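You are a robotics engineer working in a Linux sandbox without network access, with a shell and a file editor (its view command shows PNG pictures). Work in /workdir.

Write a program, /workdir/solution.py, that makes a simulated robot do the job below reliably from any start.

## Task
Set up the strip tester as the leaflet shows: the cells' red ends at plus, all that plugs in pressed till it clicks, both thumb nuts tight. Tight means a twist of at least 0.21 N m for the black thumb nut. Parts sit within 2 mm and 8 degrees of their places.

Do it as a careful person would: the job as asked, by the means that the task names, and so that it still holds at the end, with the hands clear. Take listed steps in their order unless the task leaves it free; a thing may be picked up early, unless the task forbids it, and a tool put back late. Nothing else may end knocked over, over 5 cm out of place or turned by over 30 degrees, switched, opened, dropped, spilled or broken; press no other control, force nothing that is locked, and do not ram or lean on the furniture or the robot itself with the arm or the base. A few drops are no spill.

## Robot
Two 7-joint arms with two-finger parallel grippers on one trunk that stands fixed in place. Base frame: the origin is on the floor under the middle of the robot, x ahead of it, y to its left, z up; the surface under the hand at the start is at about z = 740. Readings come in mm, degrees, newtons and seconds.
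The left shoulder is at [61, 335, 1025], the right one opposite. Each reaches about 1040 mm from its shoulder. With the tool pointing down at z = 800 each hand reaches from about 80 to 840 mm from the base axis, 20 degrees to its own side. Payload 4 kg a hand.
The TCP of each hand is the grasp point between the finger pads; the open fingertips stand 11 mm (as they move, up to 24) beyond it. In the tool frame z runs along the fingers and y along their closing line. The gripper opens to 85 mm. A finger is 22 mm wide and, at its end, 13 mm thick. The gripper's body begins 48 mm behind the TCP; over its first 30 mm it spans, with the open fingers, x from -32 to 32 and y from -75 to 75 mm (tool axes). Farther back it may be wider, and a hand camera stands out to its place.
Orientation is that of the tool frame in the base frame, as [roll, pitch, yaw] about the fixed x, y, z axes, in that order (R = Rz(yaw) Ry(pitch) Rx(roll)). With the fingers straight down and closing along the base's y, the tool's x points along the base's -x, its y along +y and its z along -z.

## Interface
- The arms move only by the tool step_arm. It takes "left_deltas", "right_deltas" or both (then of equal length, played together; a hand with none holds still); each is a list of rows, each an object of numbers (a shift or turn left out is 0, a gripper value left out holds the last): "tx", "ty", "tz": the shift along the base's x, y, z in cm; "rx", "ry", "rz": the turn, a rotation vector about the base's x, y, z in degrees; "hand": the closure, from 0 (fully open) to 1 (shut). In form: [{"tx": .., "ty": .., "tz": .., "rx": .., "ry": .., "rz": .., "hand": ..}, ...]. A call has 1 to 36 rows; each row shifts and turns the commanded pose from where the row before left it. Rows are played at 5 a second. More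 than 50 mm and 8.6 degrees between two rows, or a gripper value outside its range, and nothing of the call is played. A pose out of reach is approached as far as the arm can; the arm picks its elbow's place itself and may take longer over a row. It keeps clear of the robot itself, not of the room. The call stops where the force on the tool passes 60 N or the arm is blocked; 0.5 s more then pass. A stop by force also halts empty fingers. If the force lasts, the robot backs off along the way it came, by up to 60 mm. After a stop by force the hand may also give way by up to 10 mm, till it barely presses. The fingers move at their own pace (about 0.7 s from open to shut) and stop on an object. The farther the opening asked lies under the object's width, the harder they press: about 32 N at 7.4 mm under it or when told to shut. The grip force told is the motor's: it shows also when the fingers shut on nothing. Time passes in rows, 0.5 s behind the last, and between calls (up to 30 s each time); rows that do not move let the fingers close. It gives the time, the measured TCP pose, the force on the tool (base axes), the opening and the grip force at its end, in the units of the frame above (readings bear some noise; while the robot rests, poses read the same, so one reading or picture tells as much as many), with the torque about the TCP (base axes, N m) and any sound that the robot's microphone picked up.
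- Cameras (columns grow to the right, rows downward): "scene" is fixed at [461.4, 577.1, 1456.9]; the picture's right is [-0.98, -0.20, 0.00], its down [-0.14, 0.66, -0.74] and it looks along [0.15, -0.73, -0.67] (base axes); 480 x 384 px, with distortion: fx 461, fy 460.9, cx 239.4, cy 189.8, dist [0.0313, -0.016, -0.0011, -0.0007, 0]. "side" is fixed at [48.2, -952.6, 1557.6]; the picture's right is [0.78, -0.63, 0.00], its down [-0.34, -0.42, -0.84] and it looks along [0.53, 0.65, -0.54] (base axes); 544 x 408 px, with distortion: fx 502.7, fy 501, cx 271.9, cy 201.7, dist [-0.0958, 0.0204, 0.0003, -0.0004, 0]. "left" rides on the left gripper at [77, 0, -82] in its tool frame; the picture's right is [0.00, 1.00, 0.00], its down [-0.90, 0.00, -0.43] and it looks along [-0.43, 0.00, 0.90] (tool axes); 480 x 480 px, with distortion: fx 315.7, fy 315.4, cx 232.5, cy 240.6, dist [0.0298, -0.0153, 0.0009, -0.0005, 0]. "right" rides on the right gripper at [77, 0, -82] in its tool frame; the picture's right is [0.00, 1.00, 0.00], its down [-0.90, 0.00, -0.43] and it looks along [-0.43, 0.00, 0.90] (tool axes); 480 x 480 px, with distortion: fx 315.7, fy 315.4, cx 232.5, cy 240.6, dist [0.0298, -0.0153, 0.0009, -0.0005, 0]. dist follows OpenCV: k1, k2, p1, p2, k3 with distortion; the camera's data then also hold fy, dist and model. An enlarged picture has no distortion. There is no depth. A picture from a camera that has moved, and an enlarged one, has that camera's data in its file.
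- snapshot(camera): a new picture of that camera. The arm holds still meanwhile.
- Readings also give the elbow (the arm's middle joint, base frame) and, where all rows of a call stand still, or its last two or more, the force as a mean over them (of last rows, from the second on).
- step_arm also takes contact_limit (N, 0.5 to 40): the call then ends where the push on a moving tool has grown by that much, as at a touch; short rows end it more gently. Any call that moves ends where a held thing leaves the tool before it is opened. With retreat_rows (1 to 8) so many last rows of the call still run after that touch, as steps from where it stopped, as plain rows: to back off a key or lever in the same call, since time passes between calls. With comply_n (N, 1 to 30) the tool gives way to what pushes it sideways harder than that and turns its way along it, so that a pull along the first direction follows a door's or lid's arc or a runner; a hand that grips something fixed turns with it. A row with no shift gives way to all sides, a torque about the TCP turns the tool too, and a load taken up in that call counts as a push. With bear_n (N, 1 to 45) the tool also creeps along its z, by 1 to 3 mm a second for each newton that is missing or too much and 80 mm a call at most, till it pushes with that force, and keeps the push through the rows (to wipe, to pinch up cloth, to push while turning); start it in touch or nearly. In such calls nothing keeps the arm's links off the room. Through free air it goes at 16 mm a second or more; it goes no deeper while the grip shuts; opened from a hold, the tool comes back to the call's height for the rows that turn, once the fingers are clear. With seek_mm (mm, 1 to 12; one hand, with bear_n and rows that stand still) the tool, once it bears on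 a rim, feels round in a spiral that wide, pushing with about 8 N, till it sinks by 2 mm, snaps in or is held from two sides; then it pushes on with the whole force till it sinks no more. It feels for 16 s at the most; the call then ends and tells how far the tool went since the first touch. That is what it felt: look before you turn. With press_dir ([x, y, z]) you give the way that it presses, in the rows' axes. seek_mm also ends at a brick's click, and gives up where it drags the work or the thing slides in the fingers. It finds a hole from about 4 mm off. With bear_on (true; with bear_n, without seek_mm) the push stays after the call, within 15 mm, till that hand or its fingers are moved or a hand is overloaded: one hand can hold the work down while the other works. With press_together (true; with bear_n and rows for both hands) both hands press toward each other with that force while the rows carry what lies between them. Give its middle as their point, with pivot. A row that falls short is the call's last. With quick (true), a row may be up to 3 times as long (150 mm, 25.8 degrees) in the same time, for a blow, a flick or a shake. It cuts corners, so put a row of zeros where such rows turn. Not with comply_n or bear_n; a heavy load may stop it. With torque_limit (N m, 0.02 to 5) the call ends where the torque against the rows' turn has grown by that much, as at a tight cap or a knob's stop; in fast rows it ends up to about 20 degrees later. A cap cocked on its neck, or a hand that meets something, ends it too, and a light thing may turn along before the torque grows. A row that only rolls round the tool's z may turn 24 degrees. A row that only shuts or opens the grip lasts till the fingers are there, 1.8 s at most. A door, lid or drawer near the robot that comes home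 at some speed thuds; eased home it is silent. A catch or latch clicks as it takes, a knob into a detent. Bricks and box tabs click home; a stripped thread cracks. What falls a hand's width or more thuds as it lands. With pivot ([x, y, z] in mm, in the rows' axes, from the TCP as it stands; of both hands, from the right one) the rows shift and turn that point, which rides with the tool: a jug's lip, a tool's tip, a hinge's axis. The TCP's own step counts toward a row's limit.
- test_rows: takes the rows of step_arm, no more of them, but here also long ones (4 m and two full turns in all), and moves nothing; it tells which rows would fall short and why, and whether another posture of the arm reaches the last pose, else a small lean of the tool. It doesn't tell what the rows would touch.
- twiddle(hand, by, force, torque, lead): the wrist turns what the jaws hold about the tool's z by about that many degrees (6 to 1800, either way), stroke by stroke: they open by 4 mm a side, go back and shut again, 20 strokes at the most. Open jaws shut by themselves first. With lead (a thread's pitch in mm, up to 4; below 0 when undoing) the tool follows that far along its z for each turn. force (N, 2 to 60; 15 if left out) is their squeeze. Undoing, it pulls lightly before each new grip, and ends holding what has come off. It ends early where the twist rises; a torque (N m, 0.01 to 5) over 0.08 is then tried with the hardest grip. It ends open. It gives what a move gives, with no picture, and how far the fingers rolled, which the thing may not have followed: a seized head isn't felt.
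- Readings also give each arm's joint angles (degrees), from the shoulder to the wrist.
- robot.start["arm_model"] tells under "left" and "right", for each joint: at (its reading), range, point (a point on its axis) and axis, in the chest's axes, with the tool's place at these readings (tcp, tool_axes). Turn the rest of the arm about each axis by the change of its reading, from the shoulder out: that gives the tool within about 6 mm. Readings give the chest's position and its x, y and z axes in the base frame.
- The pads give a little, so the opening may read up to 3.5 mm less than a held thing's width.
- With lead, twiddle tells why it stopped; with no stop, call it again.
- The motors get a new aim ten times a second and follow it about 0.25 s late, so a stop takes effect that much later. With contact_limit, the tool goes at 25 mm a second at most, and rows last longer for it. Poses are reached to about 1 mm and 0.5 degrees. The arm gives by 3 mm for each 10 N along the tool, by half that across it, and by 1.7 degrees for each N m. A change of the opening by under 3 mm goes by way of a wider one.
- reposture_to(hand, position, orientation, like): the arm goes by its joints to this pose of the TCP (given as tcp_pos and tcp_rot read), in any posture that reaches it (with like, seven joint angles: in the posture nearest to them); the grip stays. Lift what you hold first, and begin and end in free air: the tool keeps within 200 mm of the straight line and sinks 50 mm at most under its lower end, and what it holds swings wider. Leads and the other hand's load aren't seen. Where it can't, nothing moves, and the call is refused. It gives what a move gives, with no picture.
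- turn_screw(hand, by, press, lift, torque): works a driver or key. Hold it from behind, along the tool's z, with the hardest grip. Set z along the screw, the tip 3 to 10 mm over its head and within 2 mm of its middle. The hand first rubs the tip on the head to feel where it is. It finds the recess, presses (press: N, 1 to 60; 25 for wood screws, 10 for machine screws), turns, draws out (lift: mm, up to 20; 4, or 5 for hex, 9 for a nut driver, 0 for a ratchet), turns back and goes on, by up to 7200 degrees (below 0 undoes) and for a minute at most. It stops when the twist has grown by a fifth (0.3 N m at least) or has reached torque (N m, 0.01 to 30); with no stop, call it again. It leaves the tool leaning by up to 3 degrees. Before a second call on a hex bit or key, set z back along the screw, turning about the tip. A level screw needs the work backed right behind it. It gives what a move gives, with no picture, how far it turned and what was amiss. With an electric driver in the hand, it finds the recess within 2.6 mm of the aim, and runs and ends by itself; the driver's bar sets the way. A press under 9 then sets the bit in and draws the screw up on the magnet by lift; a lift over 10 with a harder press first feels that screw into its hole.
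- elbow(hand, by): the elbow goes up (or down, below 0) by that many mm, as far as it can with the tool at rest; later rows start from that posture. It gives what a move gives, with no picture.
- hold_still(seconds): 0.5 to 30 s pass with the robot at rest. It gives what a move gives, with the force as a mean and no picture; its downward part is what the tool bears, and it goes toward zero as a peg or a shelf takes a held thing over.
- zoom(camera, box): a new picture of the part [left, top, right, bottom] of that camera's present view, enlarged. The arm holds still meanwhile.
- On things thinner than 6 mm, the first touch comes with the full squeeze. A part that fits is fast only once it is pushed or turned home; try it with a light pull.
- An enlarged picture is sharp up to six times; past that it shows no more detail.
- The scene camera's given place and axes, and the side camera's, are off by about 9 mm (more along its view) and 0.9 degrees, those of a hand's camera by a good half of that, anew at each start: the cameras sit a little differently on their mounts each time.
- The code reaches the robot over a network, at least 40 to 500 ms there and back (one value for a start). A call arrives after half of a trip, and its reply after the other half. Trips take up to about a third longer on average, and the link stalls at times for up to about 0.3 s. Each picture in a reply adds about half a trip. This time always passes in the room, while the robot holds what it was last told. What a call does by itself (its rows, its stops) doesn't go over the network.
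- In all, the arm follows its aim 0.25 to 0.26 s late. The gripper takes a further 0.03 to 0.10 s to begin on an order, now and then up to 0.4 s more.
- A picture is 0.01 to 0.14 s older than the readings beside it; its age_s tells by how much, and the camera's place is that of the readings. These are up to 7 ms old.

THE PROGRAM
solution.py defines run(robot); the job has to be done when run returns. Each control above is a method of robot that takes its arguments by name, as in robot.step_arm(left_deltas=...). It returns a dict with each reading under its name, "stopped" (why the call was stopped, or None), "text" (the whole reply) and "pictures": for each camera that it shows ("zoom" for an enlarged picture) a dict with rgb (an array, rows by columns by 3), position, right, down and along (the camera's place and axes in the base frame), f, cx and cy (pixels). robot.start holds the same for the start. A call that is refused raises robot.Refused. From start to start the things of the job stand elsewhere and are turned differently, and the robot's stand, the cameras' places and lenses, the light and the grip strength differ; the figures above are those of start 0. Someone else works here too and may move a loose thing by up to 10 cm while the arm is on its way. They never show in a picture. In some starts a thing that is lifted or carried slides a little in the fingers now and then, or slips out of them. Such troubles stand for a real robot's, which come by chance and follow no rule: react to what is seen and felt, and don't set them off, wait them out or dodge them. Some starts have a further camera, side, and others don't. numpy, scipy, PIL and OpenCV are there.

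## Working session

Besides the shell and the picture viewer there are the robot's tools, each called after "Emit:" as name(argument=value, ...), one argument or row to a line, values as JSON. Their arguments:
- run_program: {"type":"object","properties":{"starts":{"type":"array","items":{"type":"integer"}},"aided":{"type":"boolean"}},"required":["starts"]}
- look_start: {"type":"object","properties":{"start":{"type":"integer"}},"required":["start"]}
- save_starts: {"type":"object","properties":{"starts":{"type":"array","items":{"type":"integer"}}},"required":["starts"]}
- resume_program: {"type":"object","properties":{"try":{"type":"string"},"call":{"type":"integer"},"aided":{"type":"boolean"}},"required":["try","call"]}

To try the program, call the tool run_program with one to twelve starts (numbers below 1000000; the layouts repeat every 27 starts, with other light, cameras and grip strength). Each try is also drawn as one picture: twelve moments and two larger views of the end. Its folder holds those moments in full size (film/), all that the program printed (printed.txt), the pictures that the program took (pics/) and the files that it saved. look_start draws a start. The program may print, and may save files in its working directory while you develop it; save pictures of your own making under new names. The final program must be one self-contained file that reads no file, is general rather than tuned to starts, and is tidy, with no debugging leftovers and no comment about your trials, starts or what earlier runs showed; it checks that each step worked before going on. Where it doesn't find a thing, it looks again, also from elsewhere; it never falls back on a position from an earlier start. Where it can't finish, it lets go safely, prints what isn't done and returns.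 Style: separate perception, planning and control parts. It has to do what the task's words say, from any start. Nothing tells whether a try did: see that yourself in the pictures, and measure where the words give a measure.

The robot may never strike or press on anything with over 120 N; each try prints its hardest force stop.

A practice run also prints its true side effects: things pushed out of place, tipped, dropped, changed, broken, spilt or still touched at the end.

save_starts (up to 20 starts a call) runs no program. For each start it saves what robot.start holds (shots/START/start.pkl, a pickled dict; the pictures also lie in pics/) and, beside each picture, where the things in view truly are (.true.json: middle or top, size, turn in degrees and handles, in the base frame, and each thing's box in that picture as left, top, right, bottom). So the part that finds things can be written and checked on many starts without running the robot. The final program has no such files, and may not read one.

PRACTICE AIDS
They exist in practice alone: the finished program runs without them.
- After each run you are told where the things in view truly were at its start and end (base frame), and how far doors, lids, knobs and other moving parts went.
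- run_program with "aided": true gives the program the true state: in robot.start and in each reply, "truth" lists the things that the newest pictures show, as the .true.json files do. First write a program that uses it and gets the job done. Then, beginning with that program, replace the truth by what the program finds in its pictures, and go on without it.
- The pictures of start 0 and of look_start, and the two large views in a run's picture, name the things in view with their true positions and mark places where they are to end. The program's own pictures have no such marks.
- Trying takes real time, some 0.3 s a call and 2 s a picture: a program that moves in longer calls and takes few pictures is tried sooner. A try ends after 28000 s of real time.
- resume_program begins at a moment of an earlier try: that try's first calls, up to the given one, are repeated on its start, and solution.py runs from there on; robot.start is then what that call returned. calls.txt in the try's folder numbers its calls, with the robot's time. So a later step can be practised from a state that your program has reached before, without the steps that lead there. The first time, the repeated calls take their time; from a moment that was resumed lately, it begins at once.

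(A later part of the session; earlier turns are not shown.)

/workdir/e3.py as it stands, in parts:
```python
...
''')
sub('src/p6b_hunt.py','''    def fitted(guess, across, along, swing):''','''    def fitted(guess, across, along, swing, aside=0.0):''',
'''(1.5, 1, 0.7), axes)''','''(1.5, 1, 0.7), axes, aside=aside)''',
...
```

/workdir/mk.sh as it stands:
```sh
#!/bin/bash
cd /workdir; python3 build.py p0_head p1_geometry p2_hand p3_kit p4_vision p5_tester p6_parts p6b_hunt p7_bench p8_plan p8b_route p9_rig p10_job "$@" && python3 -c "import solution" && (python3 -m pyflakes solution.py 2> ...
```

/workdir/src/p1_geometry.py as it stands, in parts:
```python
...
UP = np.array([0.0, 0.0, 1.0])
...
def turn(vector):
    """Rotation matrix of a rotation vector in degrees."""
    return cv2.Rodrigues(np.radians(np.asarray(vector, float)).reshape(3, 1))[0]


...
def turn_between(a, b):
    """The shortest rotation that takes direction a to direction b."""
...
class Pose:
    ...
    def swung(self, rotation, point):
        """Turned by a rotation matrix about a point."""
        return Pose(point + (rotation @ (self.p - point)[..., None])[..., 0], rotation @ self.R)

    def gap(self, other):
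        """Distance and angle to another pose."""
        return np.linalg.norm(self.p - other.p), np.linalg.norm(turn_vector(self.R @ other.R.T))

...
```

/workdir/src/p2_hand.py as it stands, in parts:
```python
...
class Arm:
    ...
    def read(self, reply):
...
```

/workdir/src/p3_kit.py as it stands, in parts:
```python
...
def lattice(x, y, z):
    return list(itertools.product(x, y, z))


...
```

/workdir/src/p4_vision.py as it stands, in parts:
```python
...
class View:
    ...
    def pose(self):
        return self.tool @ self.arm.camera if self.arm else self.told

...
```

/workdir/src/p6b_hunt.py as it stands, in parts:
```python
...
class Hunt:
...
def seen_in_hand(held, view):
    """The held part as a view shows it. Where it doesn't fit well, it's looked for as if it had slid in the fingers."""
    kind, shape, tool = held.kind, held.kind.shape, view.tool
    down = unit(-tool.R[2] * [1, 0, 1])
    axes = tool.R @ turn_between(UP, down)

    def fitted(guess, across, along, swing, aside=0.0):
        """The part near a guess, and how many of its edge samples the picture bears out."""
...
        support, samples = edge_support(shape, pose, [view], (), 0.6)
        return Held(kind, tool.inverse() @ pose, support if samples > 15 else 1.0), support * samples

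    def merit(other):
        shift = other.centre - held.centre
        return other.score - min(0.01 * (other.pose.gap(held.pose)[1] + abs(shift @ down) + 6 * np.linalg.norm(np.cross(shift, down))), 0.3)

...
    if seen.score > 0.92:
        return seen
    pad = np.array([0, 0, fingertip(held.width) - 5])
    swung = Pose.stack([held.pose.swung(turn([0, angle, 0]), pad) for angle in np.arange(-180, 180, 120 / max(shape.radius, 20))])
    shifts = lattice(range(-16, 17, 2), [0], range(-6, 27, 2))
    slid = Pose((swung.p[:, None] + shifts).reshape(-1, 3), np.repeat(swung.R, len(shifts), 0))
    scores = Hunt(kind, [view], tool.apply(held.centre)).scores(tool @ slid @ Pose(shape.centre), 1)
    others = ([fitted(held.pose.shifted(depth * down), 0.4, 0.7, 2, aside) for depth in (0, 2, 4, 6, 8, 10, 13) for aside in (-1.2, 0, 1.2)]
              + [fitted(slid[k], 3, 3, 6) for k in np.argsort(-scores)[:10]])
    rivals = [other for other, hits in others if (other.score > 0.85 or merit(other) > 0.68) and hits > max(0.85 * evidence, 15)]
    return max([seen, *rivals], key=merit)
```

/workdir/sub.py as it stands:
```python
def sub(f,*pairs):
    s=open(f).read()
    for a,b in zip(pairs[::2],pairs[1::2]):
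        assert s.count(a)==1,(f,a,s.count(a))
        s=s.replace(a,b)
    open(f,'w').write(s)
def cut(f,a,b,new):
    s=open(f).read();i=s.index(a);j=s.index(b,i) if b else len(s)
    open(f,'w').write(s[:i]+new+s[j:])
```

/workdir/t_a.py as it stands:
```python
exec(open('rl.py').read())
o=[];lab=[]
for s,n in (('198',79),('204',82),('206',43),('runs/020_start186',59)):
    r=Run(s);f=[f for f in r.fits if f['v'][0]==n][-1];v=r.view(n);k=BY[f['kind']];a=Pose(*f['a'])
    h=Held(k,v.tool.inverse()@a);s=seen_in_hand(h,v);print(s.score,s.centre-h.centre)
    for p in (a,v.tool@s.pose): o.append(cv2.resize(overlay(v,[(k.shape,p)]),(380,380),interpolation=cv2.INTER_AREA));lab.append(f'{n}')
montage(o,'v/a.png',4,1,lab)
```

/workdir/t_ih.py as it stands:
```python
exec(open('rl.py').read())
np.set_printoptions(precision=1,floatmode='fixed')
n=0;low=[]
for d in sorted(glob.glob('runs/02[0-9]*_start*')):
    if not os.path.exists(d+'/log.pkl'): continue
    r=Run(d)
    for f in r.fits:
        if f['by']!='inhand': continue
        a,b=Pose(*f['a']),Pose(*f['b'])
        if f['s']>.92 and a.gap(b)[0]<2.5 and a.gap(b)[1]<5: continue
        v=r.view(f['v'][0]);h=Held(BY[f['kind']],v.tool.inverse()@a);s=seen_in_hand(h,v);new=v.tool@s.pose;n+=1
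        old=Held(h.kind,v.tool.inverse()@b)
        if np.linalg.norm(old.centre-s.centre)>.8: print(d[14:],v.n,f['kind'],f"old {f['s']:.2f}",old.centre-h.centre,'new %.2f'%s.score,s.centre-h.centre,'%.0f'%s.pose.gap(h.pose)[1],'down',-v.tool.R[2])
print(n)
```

View /workdir/v/a.png

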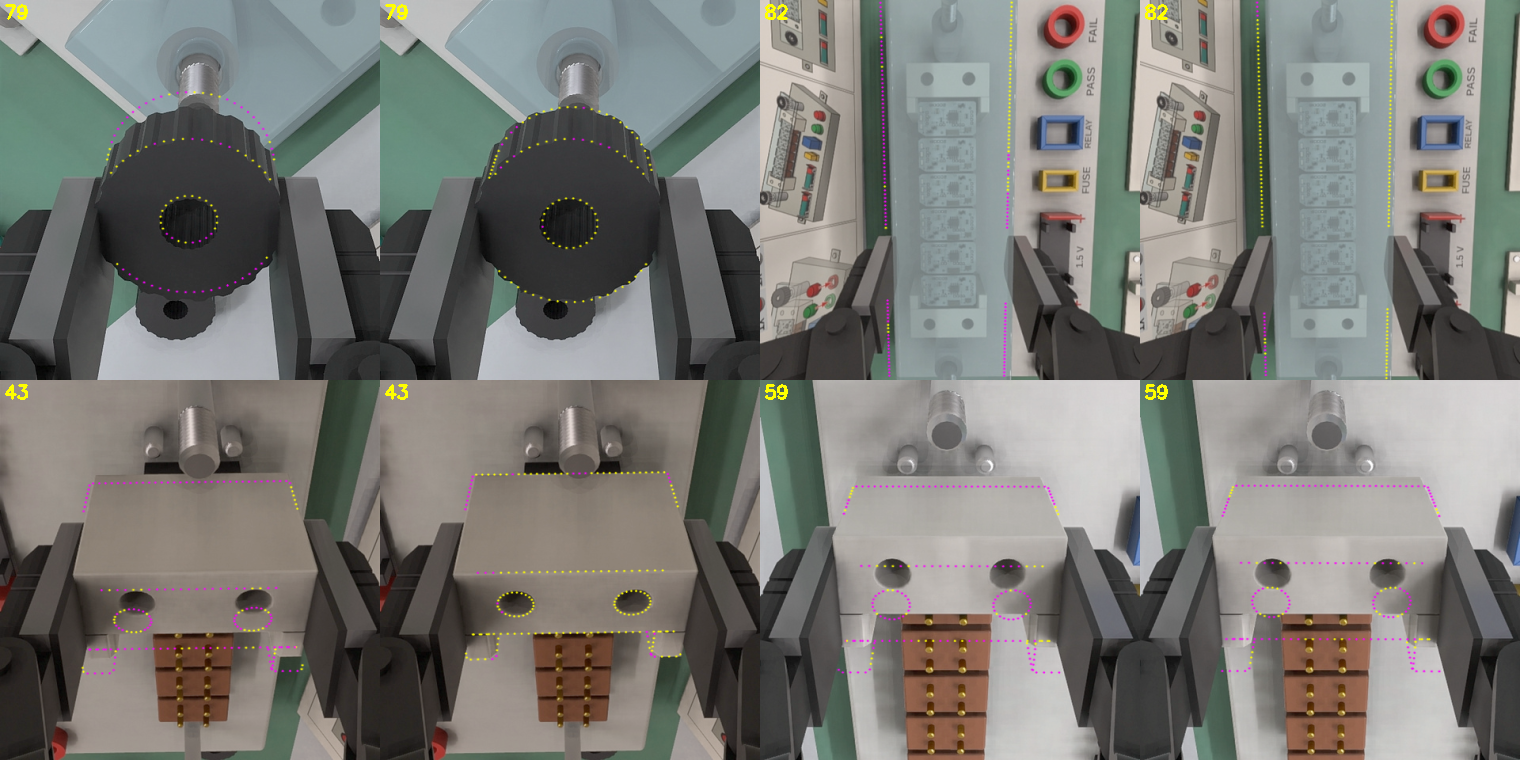

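```bash
cd /workdir; export OMP_NUM_THREADS=1 OPENBLAS_NUM_THREADS=1; cat > e4.py <<'E'
exec(open('sub.py').read())
sub('src/p6b_hunt.py','merit(other) > 0.68','merit(other) > 0.62','0.4, 0.7, 2, aside','0.4, 1, 2, aside',
'''    shifts = lattice(range(-16, 17, 2), [0], range(-6, 27, 2))
''','''    shifts = lattice(range(-16, 17, 2) if shape.radius < 50 else [0], [0], range(-6, 27, 2)) @ turn_between(UP, down).T
''')
E
python3 e4.py; python3 t_a.py; time python3 t_ih.py | cut -c1-110
```

```text
0.7307692307692308 [-0.19  0.01 -1.15]
0.8851351351351351 [ 1.28 -0.38 -3.62]
0.8728476821192055 [0.49 0.28 3.74]
0.8260340632603408 [ 0.95 -0.16  5.92]
162 73 spacer sleeve old 0.83 [ 0.3 -0.0  0.0] new 0.95 [-0.5 -0.0  1.4] 0 down [-0.3  0.0  0.9]
173 64 thumb nut old 0.76 [0.6 0.1 0.2] new 0.82 [-0.3  0.3  1.4] 0 down [-0.2  0.0  1.0]
180 25 probe block old 0.91 [-0.0  0.1  0.9] new 0.97 [-0.8  0.1  1.2] 4 down [-0.0  0.0  1.0]
180 98 green lamp old 0.88 [-0.2  0.0  1.4] new 0.95 [0.4 0.1 0.2] 1 down [-0.0  0.0  1.0]
183 28 probe block old 0.93 [-0.8 -0.2  3.4] new 0.98 [ 0.1 -0.2  2.3] 2 down [-0.3  0.0  0.9]
186 59 end stop old 0.28 [ 0.2 -0.1  0.1] new 0.83 [ 1.0 -0.2  5.9] 4 down [0.0 0.0 1.0]
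186 71 sample strip old 0.86 [-0.9 -0.2  1.6] new 0.89 [-0.6 -0.2 -0.6] 1 down [ 0.0 -0.0  1.0]
166 60 end stop old 0.97 [-0.6 -0.2  3.9] new 0.97 [-0.2 -0.1  3.1] 2 down [-0.2  0.0  1.0]
166 84 sample strip old 0.80 [0.1 0.1 0.1] new 0.89 [-0.6  0.2 -0.7] 0 down [0.0 0.0 1.0]
166 108 cell old 0.96 [-0.9  0.2 -1.3] new 0.96 [-1.8  0.2  0.3] 5 down [0.0 0.0 1.0]
181 58 spacer sleeve old 0.83 [ 0.9 -0.0 -0.1] new 0.87 [0.3 0.1 0.6] 0 down [ 0.3 -0.0  0.9]
181 77 cell old 0.78 [-0.9  0.0 -0.3] new 0.77 [-0.2  0.0 -1.0] 0 down [-0.2  0.0  1.0]
182 87 fuse old 0.87 [-0.3 -0.0  1.8] new 0.90 [ 0.2 -0.0  0.7] 0 down [-0.0  0.0  1.0]
182 90 relay old 0.89 [0.4 0.0 0.1] new 0.91 [-0.3  0.1  1.1] 1 down [0.0 0.0 1.0]
187 38 end stop old 0.89 [0.3 0.1 0.5] new 0.90 [-0.5  0.3  1.5] 0 down [-0.3  0.0  0.9]
187 41 end stop old 0.59 [1.1 0.4 0.4] new 0.91 [-0.8  0.1  3.8] 2 down [-0.2  0.0  1.0]
187 56 thumb nut old 0.73 [0.4 0.1 0.1] new 0.76 [-0.2  0.1  0.8] 0 down [0.0 0.0 1.0]
187 65 cell old 0.90 [ 0.2  0.1 -0.0] new 0.99 [-0.2  0.1  1.3] 1 down [-0.0  0.0  1.0]
192 52 sample strip old 0.91 [ 0.7 -0.3 -0.0] new 0.89 [ 0.2 -0.2  0.8] 0 down [ 0.2 -0.0  1.0]
192 64 thumb nut old 0.74 [ 0.7 -0.0  0.2] new 0.76 [-0.1  0.0  1.2] 1 down [ 0.0 -0.0  1.0]
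197 60 spacer sleeve old 0.84 [0.9 0.0 0.4] new 0.87 [-0.6 -0.1  1.9] 0 down [-0.3 -0.0  0.9]
198 79 thumb nut old 0.73 [-0.7 -0.0 -0.4] new 0.73 [-0.2  0.0 -1.2] 1 down [-0.0  0.0  1.0]
199 65 cell old 0.92 [-0.7 -0.1 -0.2] new 0.91 [-0.0 -0.1 -0.6] 0 down [-0.2 -0.0  1.0]
199 68 cell old 0.65 [-0.2 -0.1 -0.1] new 0.79 [-0.4 -0.1  5.0] 1 down [-0.2 -0.0  1.0]
199 71 fuse old 0.74 [0.6 0.0 0.2] new 0.91 [-0.1 -0.0  1.8] 0 down [ 0.0 -0.0  1.0]
201 58 press plate old 0.76 [-0.5  0.0 -0.1] new 0.80 [-0.2  0.3  1.1] 1 down [-0.0 -0.0  1.0]
201 65 thumb nut old 0.73 [0.6 0.2 0.4] new 0.79 [-0.4  0.2  1.7] 1 down [-0.2 -0.0  1.0]
201 99 red lamp old 1.00 [0.5 0.1 2.9] new 0.98 [-0.1  0.1  3.8] 0 down [-0.0 -0.0  1.0]
203 119 spacer sleeve old 0.79 [0.2 0.1 0.0] new 0.92 [-0.7  0.2  1.3] 0 down [-0.3  0.0  0.9]
203 139 cell old 0.87 [-0.2  0.2 -0.0] new 0.97 [-0.3  0.1  1.1] 2 down [0.0 0.0 1.0]
204 82 press plate old 0.64 [ 0.2  0.3 -0.8] new 0.89 [ 1.3 -0.4 -3.6] 1 down [-0.3  0.0  0.9]
205 37 end stop old 0.88 [0.8 0.2 0.3] new 0.87 [-0.1  0.2  1.7] 1 down [-0.2  0.0  1.0]
205 121 thumb nut old 0.72 [0.2 0.2 0.0] new 0.73 [-0.2  0.2  0.7] 0 down [-0.0 -0.0  1.0]
205 125 thumb nut old 0.76 [0.6 0.2 0.3] new 0.76 [-0.3  0.2  1.6] 1 down [-0.2 -0.0  1.0]
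211 99 relay old 1.00 [-12.7  -0.0   5.8] new 0.98 [-0.9  0.0  3.5] 2 down [-0.2  0.0  1.0]
216 22 probe block old 0.89 [-2.1  0.1  3.4] new 0.99 [0.7 0.4 0.3] 2 down [-0.6 -0.1  0.8]
216 23 probe block old 0.89 [-1.2  0.1  1.7] new 0.89 [ 0.0  0.2 -0.1] 0 down [-0.7 -0.1  0.7]
216 27 probe block old 0.91 [-2.1  0.2  3.1] new 0.98 [ 0.6  0.5 -0.0] 2 down [-0.6 -0.1  0.8]
216 29 probe block old 0.92 [ 1.7  0.4 -3.0] new 0.73 [-1.0  0.2  1.3] 1 down [-0.7 -0.1  0.7]
216 67 probe block old 0.87 [ 0.8  0.1 -0.1] new 0.88 [0.5 0.3 0.8] 0 down [0.5 0.1 0.9]
216 134 probe block old 0.43 [ 0.3 -0.0  0.1] new 0.93 [-0.4  0.3  2.3] 2 down [-0.5 -0.1  0.9]
216 135 probe block old 0.32 [0.4 0.0 0.2] new 0.89 [-0.3  0.3  2.2] 2 down [-0.5 -0.1  0.9]
211
real	2m40.780s
user	2m40.203s
sys	0m0.302s
```

```bash
cd /workdir; export OMP_NUM_THREADS=1 OPENBLAS_NUM_THREADS=1; cat > e4.py <<'E'
exec(open('sub.py').read())
sub('src/p6b_hunt.py','''    rivals = [other for other, hits in others if (other.score > 0.85 or merit(other) > 0.62) and hits > max(0.85 * evidence, 15)]
    return max([seen, *rivals], key=merit)''','''    needed = np.clip(seen.score + 0.3, 0.75, 0.85)
    return max([seen, *[other for other, hits in others if other.score > needed and hits > max(0.85 * evidence, 15)]], key=merit)''',
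'''for depth in (0, 2, 4, 6, 8, 10, 13) for aside in (-1.2, 0, 1.2)]
''','''
               for depth in (-3, 0, 2, 4, 6, 8, 10, 13) for aside in (-1.2, 0, 1.2)]
              + [fitted(held.pose.swung(turn([0, angle, 0]), pad), 0.7, 1, 5) for angle in (-15, -7, 7, 15)]
''','aside) \n','aside)\n')
E
python3 e4.py; python3 t_a.py; time python3 t_ih.py | cut -c1-110
```

```text
0.9017199017199017 [-3.54  0.06  2.29]
0.8851351351351351 [ 1.28 -0.38 -3.62]
0.8728476821192055 [0.49 0.28 3.74]
0.8260340632603408 [ 0.95 -0.16  5.92]
162 73 spacer sleeve old 0.83 [ 0.3 -0.0  0.0] new 0.95 [-0.5 -0.0  1.4] 0 down [-0.3  0.0  0.9]
173 39 end stop old 0.88 [ 0.3  0.1 -0.1] new 0.92 [ 0.7  0.2 -1.1] 0 down [-0.3  0.0  0.9]
180 25 probe block old 0.91 [-0.0  0.1  0.9] new 0.97 [-0.8  0.1  1.2] 4 down [-0.0  0.0  1.0]
180 98 green lamp old 0.88 [-0.2  0.0  1.4] new 0.95 [0.4 0.1 0.2] 1 down [-0.0  0.0  1.0]
183 28 probe block old 0.93 [-0.8 -0.2  3.4] new 0.98 [ 0.1 -0.2  2.3] 2 down [-0.3  0.0  0.9]
183 77 cell old 0.87 [-0.4  0.0  1.7] new 0.99 [ 0.5 -0.1 -0.3] 5 down [-0.2  0.0  1.0]
186 59 end stop old 0.28 [ 0.2 -0.1  0.1] new 0.83 [ 1.0 -0.2  5.9] 4 down [0.0 0.0 1.0]
186 71 sample strip old 0.86 [-0.9 -0.2  1.6] new 0.89 [-0.6 -0.2 -0.6] 1 down [ 0.0 -0.0  1.0]
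166 48 probe block old 0.64 [-0.2  0.2 -0.1] new 0.96 [1.6 0.2 0.5] 2 down [-0.8 -0.0  0.6]
166 60 end stop old 0.97 [-0.6 -0.2  3.9] new 0.97 [-0.2 -0.1  3.1] 2 down [-0.2  0.0  1.0]
166 84 sample strip old 0.80 [0.1 0.1 0.1] new 0.89 [-0.6  0.2 -0.7] 0 down [0.0 0.0 1.0]
166 100 thumb nut old 0.81 [ 0.2  0.2 -0.0] new 0.88 [-0.6  0.1  0.3] 5 down [-0.2  0.0  1.0]
166 108 cell old 0.96 [-0.9  0.2 -1.3] new 0.88 [-0.3  0.2 -3.9] 2 down [0.0 0.0 1.0]
181 58 spacer sleeve old 0.83 [ 0.9 -0.0 -0.1] new 0.87 [0.2 0.1 0.5] 0 down [ 0.3 -0.0  0.9]
182 87 fuse old 0.87 [-0.3 -0.0  1.8] new 0.90 [ 0.2 -0.0  0.7] 0 down [-0.0  0.0  1.0]
182 90 relay old 0.89 [0.4 0.0 0.1] new 0.91 [-0.3  0.1  1.1] 1 down [0.0 0.0 1.0]
187 38 end stop old 0.89 [0.3 0.1 0.5] new 0.90 [-0.5  0.3  1.5] 0 down [-0.3  0.0  0.9]
187 41 end stop old 0.59 [1.1 0.4 0.4] new 0.91 [-0.8  0.1  3.8] 2 down [-0.2  0.0  1.0]
187 65 cell old 0.90 [ 0.2  0.1 -0.0] new 0.99 [-0.2  0.1  1.3] 1 down [-0.0  0.0  1.0]
192 52 sample strip old 0.91 [ 0.7 -0.3 -0.0] new 0.89 [ 0.2 -0.2  0.8] 0 down [ 0.2 -0.0  1.0]
192 92 red lamp old 0.85 [ 0.1 -0.0  0.1] new 1.00 [-0.4 -0.0  0.9] 6 down [ 0.2 -0.0  1.0]
197 60 spacer sleeve old 0.84 [0.9 0.0 0.4] new 0.87 [-0.6 -0.1  1.9] 0 down [-0.3 -0.0  0.9]
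198 25 probe block old 0.88 [-0.1  0.0 -0.1] new 0.98 [-0.9  0.0  0.6] 4 down [0.0 0.0 1.0]
198 79 thumb nut old 0.73 [-0.7 -0.0 -0.4] new 0.90 [-3.5  0.1  2.3] 9 down [-0.0  0.0  1.0]
199 65 cell old 0.92 [-0.7 -0.1 -0.2] new 0.98 [ 0.1 -0.1 -0.6] 5 down [-0.2 -0.0  1.0]
199 71 fuse old 0.74 [0.6 0.0 0.2] new 0.91 [-0.1 -0.0  1.8] 0 down [ 0.0 -0.0  1.0]
201 99 red lamp old 1.00 [0.5 0.1 2.9] new 0.98 [-0.1  0.1  3.8] 0 down [-0.0 -0.0  1.0]
203 119 spacer sleeve old 0.79 [0.2 0.1 0.0] new 0.92 [-0.7  0.2  1.3] 0 down [-0.3  0.0  0.9]
203 139 cell old 0.87 [-0.2  0.2 -0.0] new 0.97 [-0.3  0.1  1.1] 2 down [0.0 0.0 1.0]
204 82 press plate old 0.64 [ 0.2  0.3 -0.8] new 0.89 [ 1.3 -0.4 -3.6] 1 down [-0.3  0.0  0.9]
205 37 end stop old 0.88 [0.8 0.2 0.3] new 0.87 [-0.1  0.2  1.7] 1 down [-0.2  0.0  1.0]
211 99 relay old 1.00 [-12.7  -0.0   5.8] new 0.98 [-0.9  0.0  3.5] 2 down [-0.2  0.0  1.0]
216 22 probe block old 0.89 [-2.1  0.1  3.4] new 0.99 [0.7 0.4 0.3] 2 down [-0.6 -0.1  0.8]
216 23 probe block old 0.89 [-1.2  0.1  1.7] new 0.98 [ 2.3  0.3 -2.5] 1 down [-0.7 -0.1  0.7]
216 27 probe block old 0.91 [-2.1  0.2  3.1] new 0.98 [ 0.6  0.5 -0.0] 2 down [-0.6 -0.1  0.8]
216 28 probe block old 0.90 [ 0.0  0.2 -0.1] new 0.99 [ 2.4  0.3 -2.6] 1 down [-0.7 -0.1  0.7]
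216 67 probe block old 0.87 [ 0.8  0.1 -0.1] new 0.88 [0.5 0.3 0.8] 0 down [0.5 0.1 0.9]
216 134 probe block old 0.43 [ 0.3 -0.0  0.1] new 0.93 [-0.4  0.3  2.3] 2 down [-0.5 -0.1  0.9]
216 135 probe block old 0.32 [0.4 0.0 0.2] new 0.94 [ 2.5  0.3 -1.5] 4 down [-0.5 -0.1  0.9]
211
real	3m1.832s
user	3m0.491s
sys	0m0.349s
```

```bash
cd /workdir; export OMP_NUM_THREADS=1 OPENBLAS_NUM_THREADS=1; cat > e4.py <<'E'
exec(open('sub.py').read())
sub('src/p6b_hunt.py','''              + [fitted(held.pose.swung(turn([0, angle, 0]), pad), 0.7, 1, 5) for angle in (-15, -7, 7, 15)]
''','','''        shift = other.centre - held.centre
        return other.score - min(0.01 * (other.pose.gap(held.pose)[1] + abs(shift @ down) + 6 * np.linalg.norm(np.cross(shift, down))), 0.3)
''','''        """The score, less what speaks against such a move: parts slide down, and seldom up or aside."""
        shift = other.centre - held.centre
        odd = other.pose.gap(held.pose)[1] + max(shift @ down, -3 * shift @ down) + 6 * np.linalg.norm(np.cross(shift, down))
        return other.score - min(0.01 * odd, 0.3)
''')
E
python3 e4.py; time python3 t_ih.py | cut -c1-90; sed -n '/^def seen_in_hand/,$p' src/p6b_hunt.py; ./mk.sh x_debug
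```

```text
162 73 spacer sleeve old 0.83 [ 0.3 -0.0  0.0] new 0.95 [-0.5 -0.0  1.4] 0 down [-0.3  0.0
180 25 probe block old 0.91 [-0.0  0.1  0.9] new 0.97 [-0.8  0.1  1.2] 4 down [-0.0  0.0  
180 98 green lamp old 0.88 [-0.2  0.0  1.4] new 0.95 [0.4 0.1 0.2] 1 down [-0.0  0.0  1.0]
183 28 probe block old 0.93 [-0.8 -0.2  3.4] new 0.98 [ 0.1 -0.2  2.3] 2 down [-0.3  0.0  
186 59 end stop old 0.28 [ 0.2 -0.1  0.1] new 0.83 [ 1.0 -0.2  5.9] 4 down [0.0 0.0 1.0]
186 71 sample strip old 0.86 [-0.9 -0.2  1.6] new 0.89 [-0.6 -0.2 -0.6] 1 down [ 0.0 -0.0 
166 60 end stop old 0.97 [-0.6 -0.2  3.9] new 0.97 [-0.2 -0.1  3.1] 2 down [-0.2  0.0  1.0
166 84 sample strip old 0.80 [0.1 0.1 0.1] new 0.89 [-0.6  0.2 -0.7] 0 down [0.0 0.0 1.0]
166 108 cell old 0.96 [-0.9  0.2 -1.3] new 0.96 [-1.8  0.2  0.3] 5 down [0.0 0.0 1.0]
181 58 spacer sleeve old 0.83 [ 0.9 -0.0 -0.1] new 0.87 [0.3 0.1 0.6] 0 down [ 0.3 -0.0  0
182 87 fuse old 0.87 [-0.3 -0.0  1.8] new 0.90 [ 0.2 -0.0  0.7] 0 down [-0.0  0.0  1.0]
182 90 relay old 0.89 [0.4 0.0 0.1] new 0.91 [-0.3  0.1  1.1] 1 down [0.0 0.0 1.0]
187 38 end stop old 0.89 [0.3 0.1 0.5] new 0.90 [-0.5  0.3  1.5] 0 down [-0.3  0.0  0.9]
187 41 end stop old 0.59 [1.1 0.4 0.4] new 0.91 [-0.8  0.1  3.8] 2 down [-0.2  0.0  1.0]
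187 65 cell old 0.90 [ 0.2  0.1 -0.0] new 0.99 [-0.2  0.1  1.3] 1 down [-0.0  0.0  1.0]
192 52 sample strip old 0.91 [ 0.7 -0.3 -0.0] new 0.89 [ 0.2 -0.2  0.8] 0 down [ 0.2 -0.0 
197 60 spacer sleeve old 0.84 [0.9 0.0 0.4] new 0.87 [-0.6 -0.1  1.9] 0 down [-0.3 -0.0  0
198 79 thumb nut old 0.73 [-0.7 -0.0 -0.4] new 0.90 [-3.5  0.1  2.3] 9 down [-0.0  0.0  1.
199 71 fuse old 0.74 [0.6 0.0 0.2] new 0.91 [-0.1 -0.0  1.8] 0 down [ 0.0 -0.0  1.0]
201 22 probe block old 0.92 [ 1.0 -0.3 -0.7] new 0.88 [ 0.3 -0.4  0.2] 1 down [0.0 0.0 1.0
201 99 red lamp old 1.00 [0.5 0.1 2.9] new 0.98 [-0.1  0.1  3.8] 0 down [-0.0 -0.0  1.0]
203 119 spacer sleeve old 0.79 [0.2 0.1 0.0] new 0.92 [-0.7  0.2  1.3] 0 down [-0.3  0.0  
203 139 cell old 0.87 [-0.2  0.2 -0.0] new 0.97 [-0.3  0.1  1.1] 2 down [0.0 0.0 1.0]
204 82 press plate old 0.64 [ 0.2  0.3 -0.8] new 0.89 [ 1.3 -0.4 -3.6] 1 down [-0.3  0.0  
205 37 end stop old 0.88 [0.8 0.2 0.3] new 0.87 [-0.1  0.2  1.7] 1 down [-0.2  0.0  1.0]
211 65 sample strip old 0.90 [-0.9 -0.2 -0.5] new 0.86 [-0.3 -0.1  0.6] 0 down [0.0 0.0 1.
211 99 relay old 1.00 [-12.7  -0.0   5.8] new 0.98 [-0.9  0.0  3.5] 2 down [-0.2  0.0  1.0
216 22 probe block old 0.89 [-2.1  0.1  3.4] new 0.99 [0.7 0.4 0.3] 2 down [-0.6 -0.1  0.8
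216 23 probe block old 0.89 [-1.2  0.1  1.7] new 0.89 [ 0.0  0.2 -0.1] 0 down [-0.7 -0.1  
216 27 probe block old 0.91 [-2.1  0.2  3.1] new 0.98 [ 0.6  0.5 -0.0] 2 down [-0.6 -0.1  
216 67 probe block old 0.87 [ 0.8  0.1 -0.1] new 0.88 [0.5 0.3 0.8] 0 down [0.5 0.1 0.9]
216 134 probe block old 0.43 [ 0.3 -0.0  0.1] new 0.93 [-0.4  0.3  2.3] 2 down [-0.5 -0.1 
216 135 probe block old 0.32 [0.4 0.0 0.2] new 0.89 [-0.3  0.3  2.2] 2 down [-0.5 -0.1  0.
211
def seen_in_hand(held, view):
    """The held part as a view shows it. Where it doesn't fit well, it's looked for as if it had slid in the fingers."""
    kind, shape, tool = held.kind, held.kind.shape, view.tool
    down = unit(-tool.R[2] * [1, 0, 1])
    axes = tool.R @ turn_between(UP, down)

    def fitted(guess, across, along, swing, aside=0.0):
        """The part near a guess, and how many of its edge samples the picture bears out."""
        pose = fit_pose(shape, tool @ guess, [view], [across, 0.3, along, 0.5, swing, 0.5], (1.5, 1, 0.7), axes, aside=aside)
        support, samples = edge_support(shape, pose, [view], (), 0.6)
        return Held(kind, tool.inverse() @ pose, support if samples > 15 else 1.0), support * samples

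    def merit(other):
        """The score, less what speaks against such a move: parts slide down, and seldom up or aside."""
        shift = other.centre - held.centre
        odd = other.pose.gap(held.pose)[1] + max(shift @ down, -3 * shift @ down) + 6 * np.linalg.norm(np.cross(shift, down))
        return other.score - min(0.01 * odd, 0.3)

    seen, evidence = fitted(held.pose, 0.5, 0.5, 2)
    if seen.score > 0.92:
        return seen
    pad = np.array([0, 0, fingertip(held.width) - 5])
    swung = Pose.stack([held.pose.swung(turn([0, angle, 0]), pad) for angle in np.arange(-180, 180, 120 / max(shape.radius, 20))])
    shifts = lattice(range(-16, 17, 2) if shape.radius < 50 else [0], [0], range(-6, 27, 2)) @ turn_between(UP, down).T
    slid = Pose((swung.p[:, None] + shifts).reshape(-1, 3), np.repeat(swung.R, len(shifts), 0))
    scores = Hunt(kind, [view], tool.apply(held.centre)).scores(tool @ slid @ Pose(shape.centre), 1)
    others = ([fitted(held.pose.shifted(depth * down), 0.4, 1, 2, aside)
               for depth in (-3, 0, 2, 4, 6, 8, 10, 13) for aside in (-1.2, 0, 1.2)]
              + [fitted(slid[k], 3, 3, 6) for k in np.argsort(-scores)[:10]])
    needed = np.clip(seen.score + 0.3, 0.75, 0.85)
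    return max([seen, *[other for other, hits in others if other.score > needed and hits > max(0.85 * evidence, 15)]], key=merit)
real	2m49.288s
user	2m48.198s
sys	0m0.419s
```

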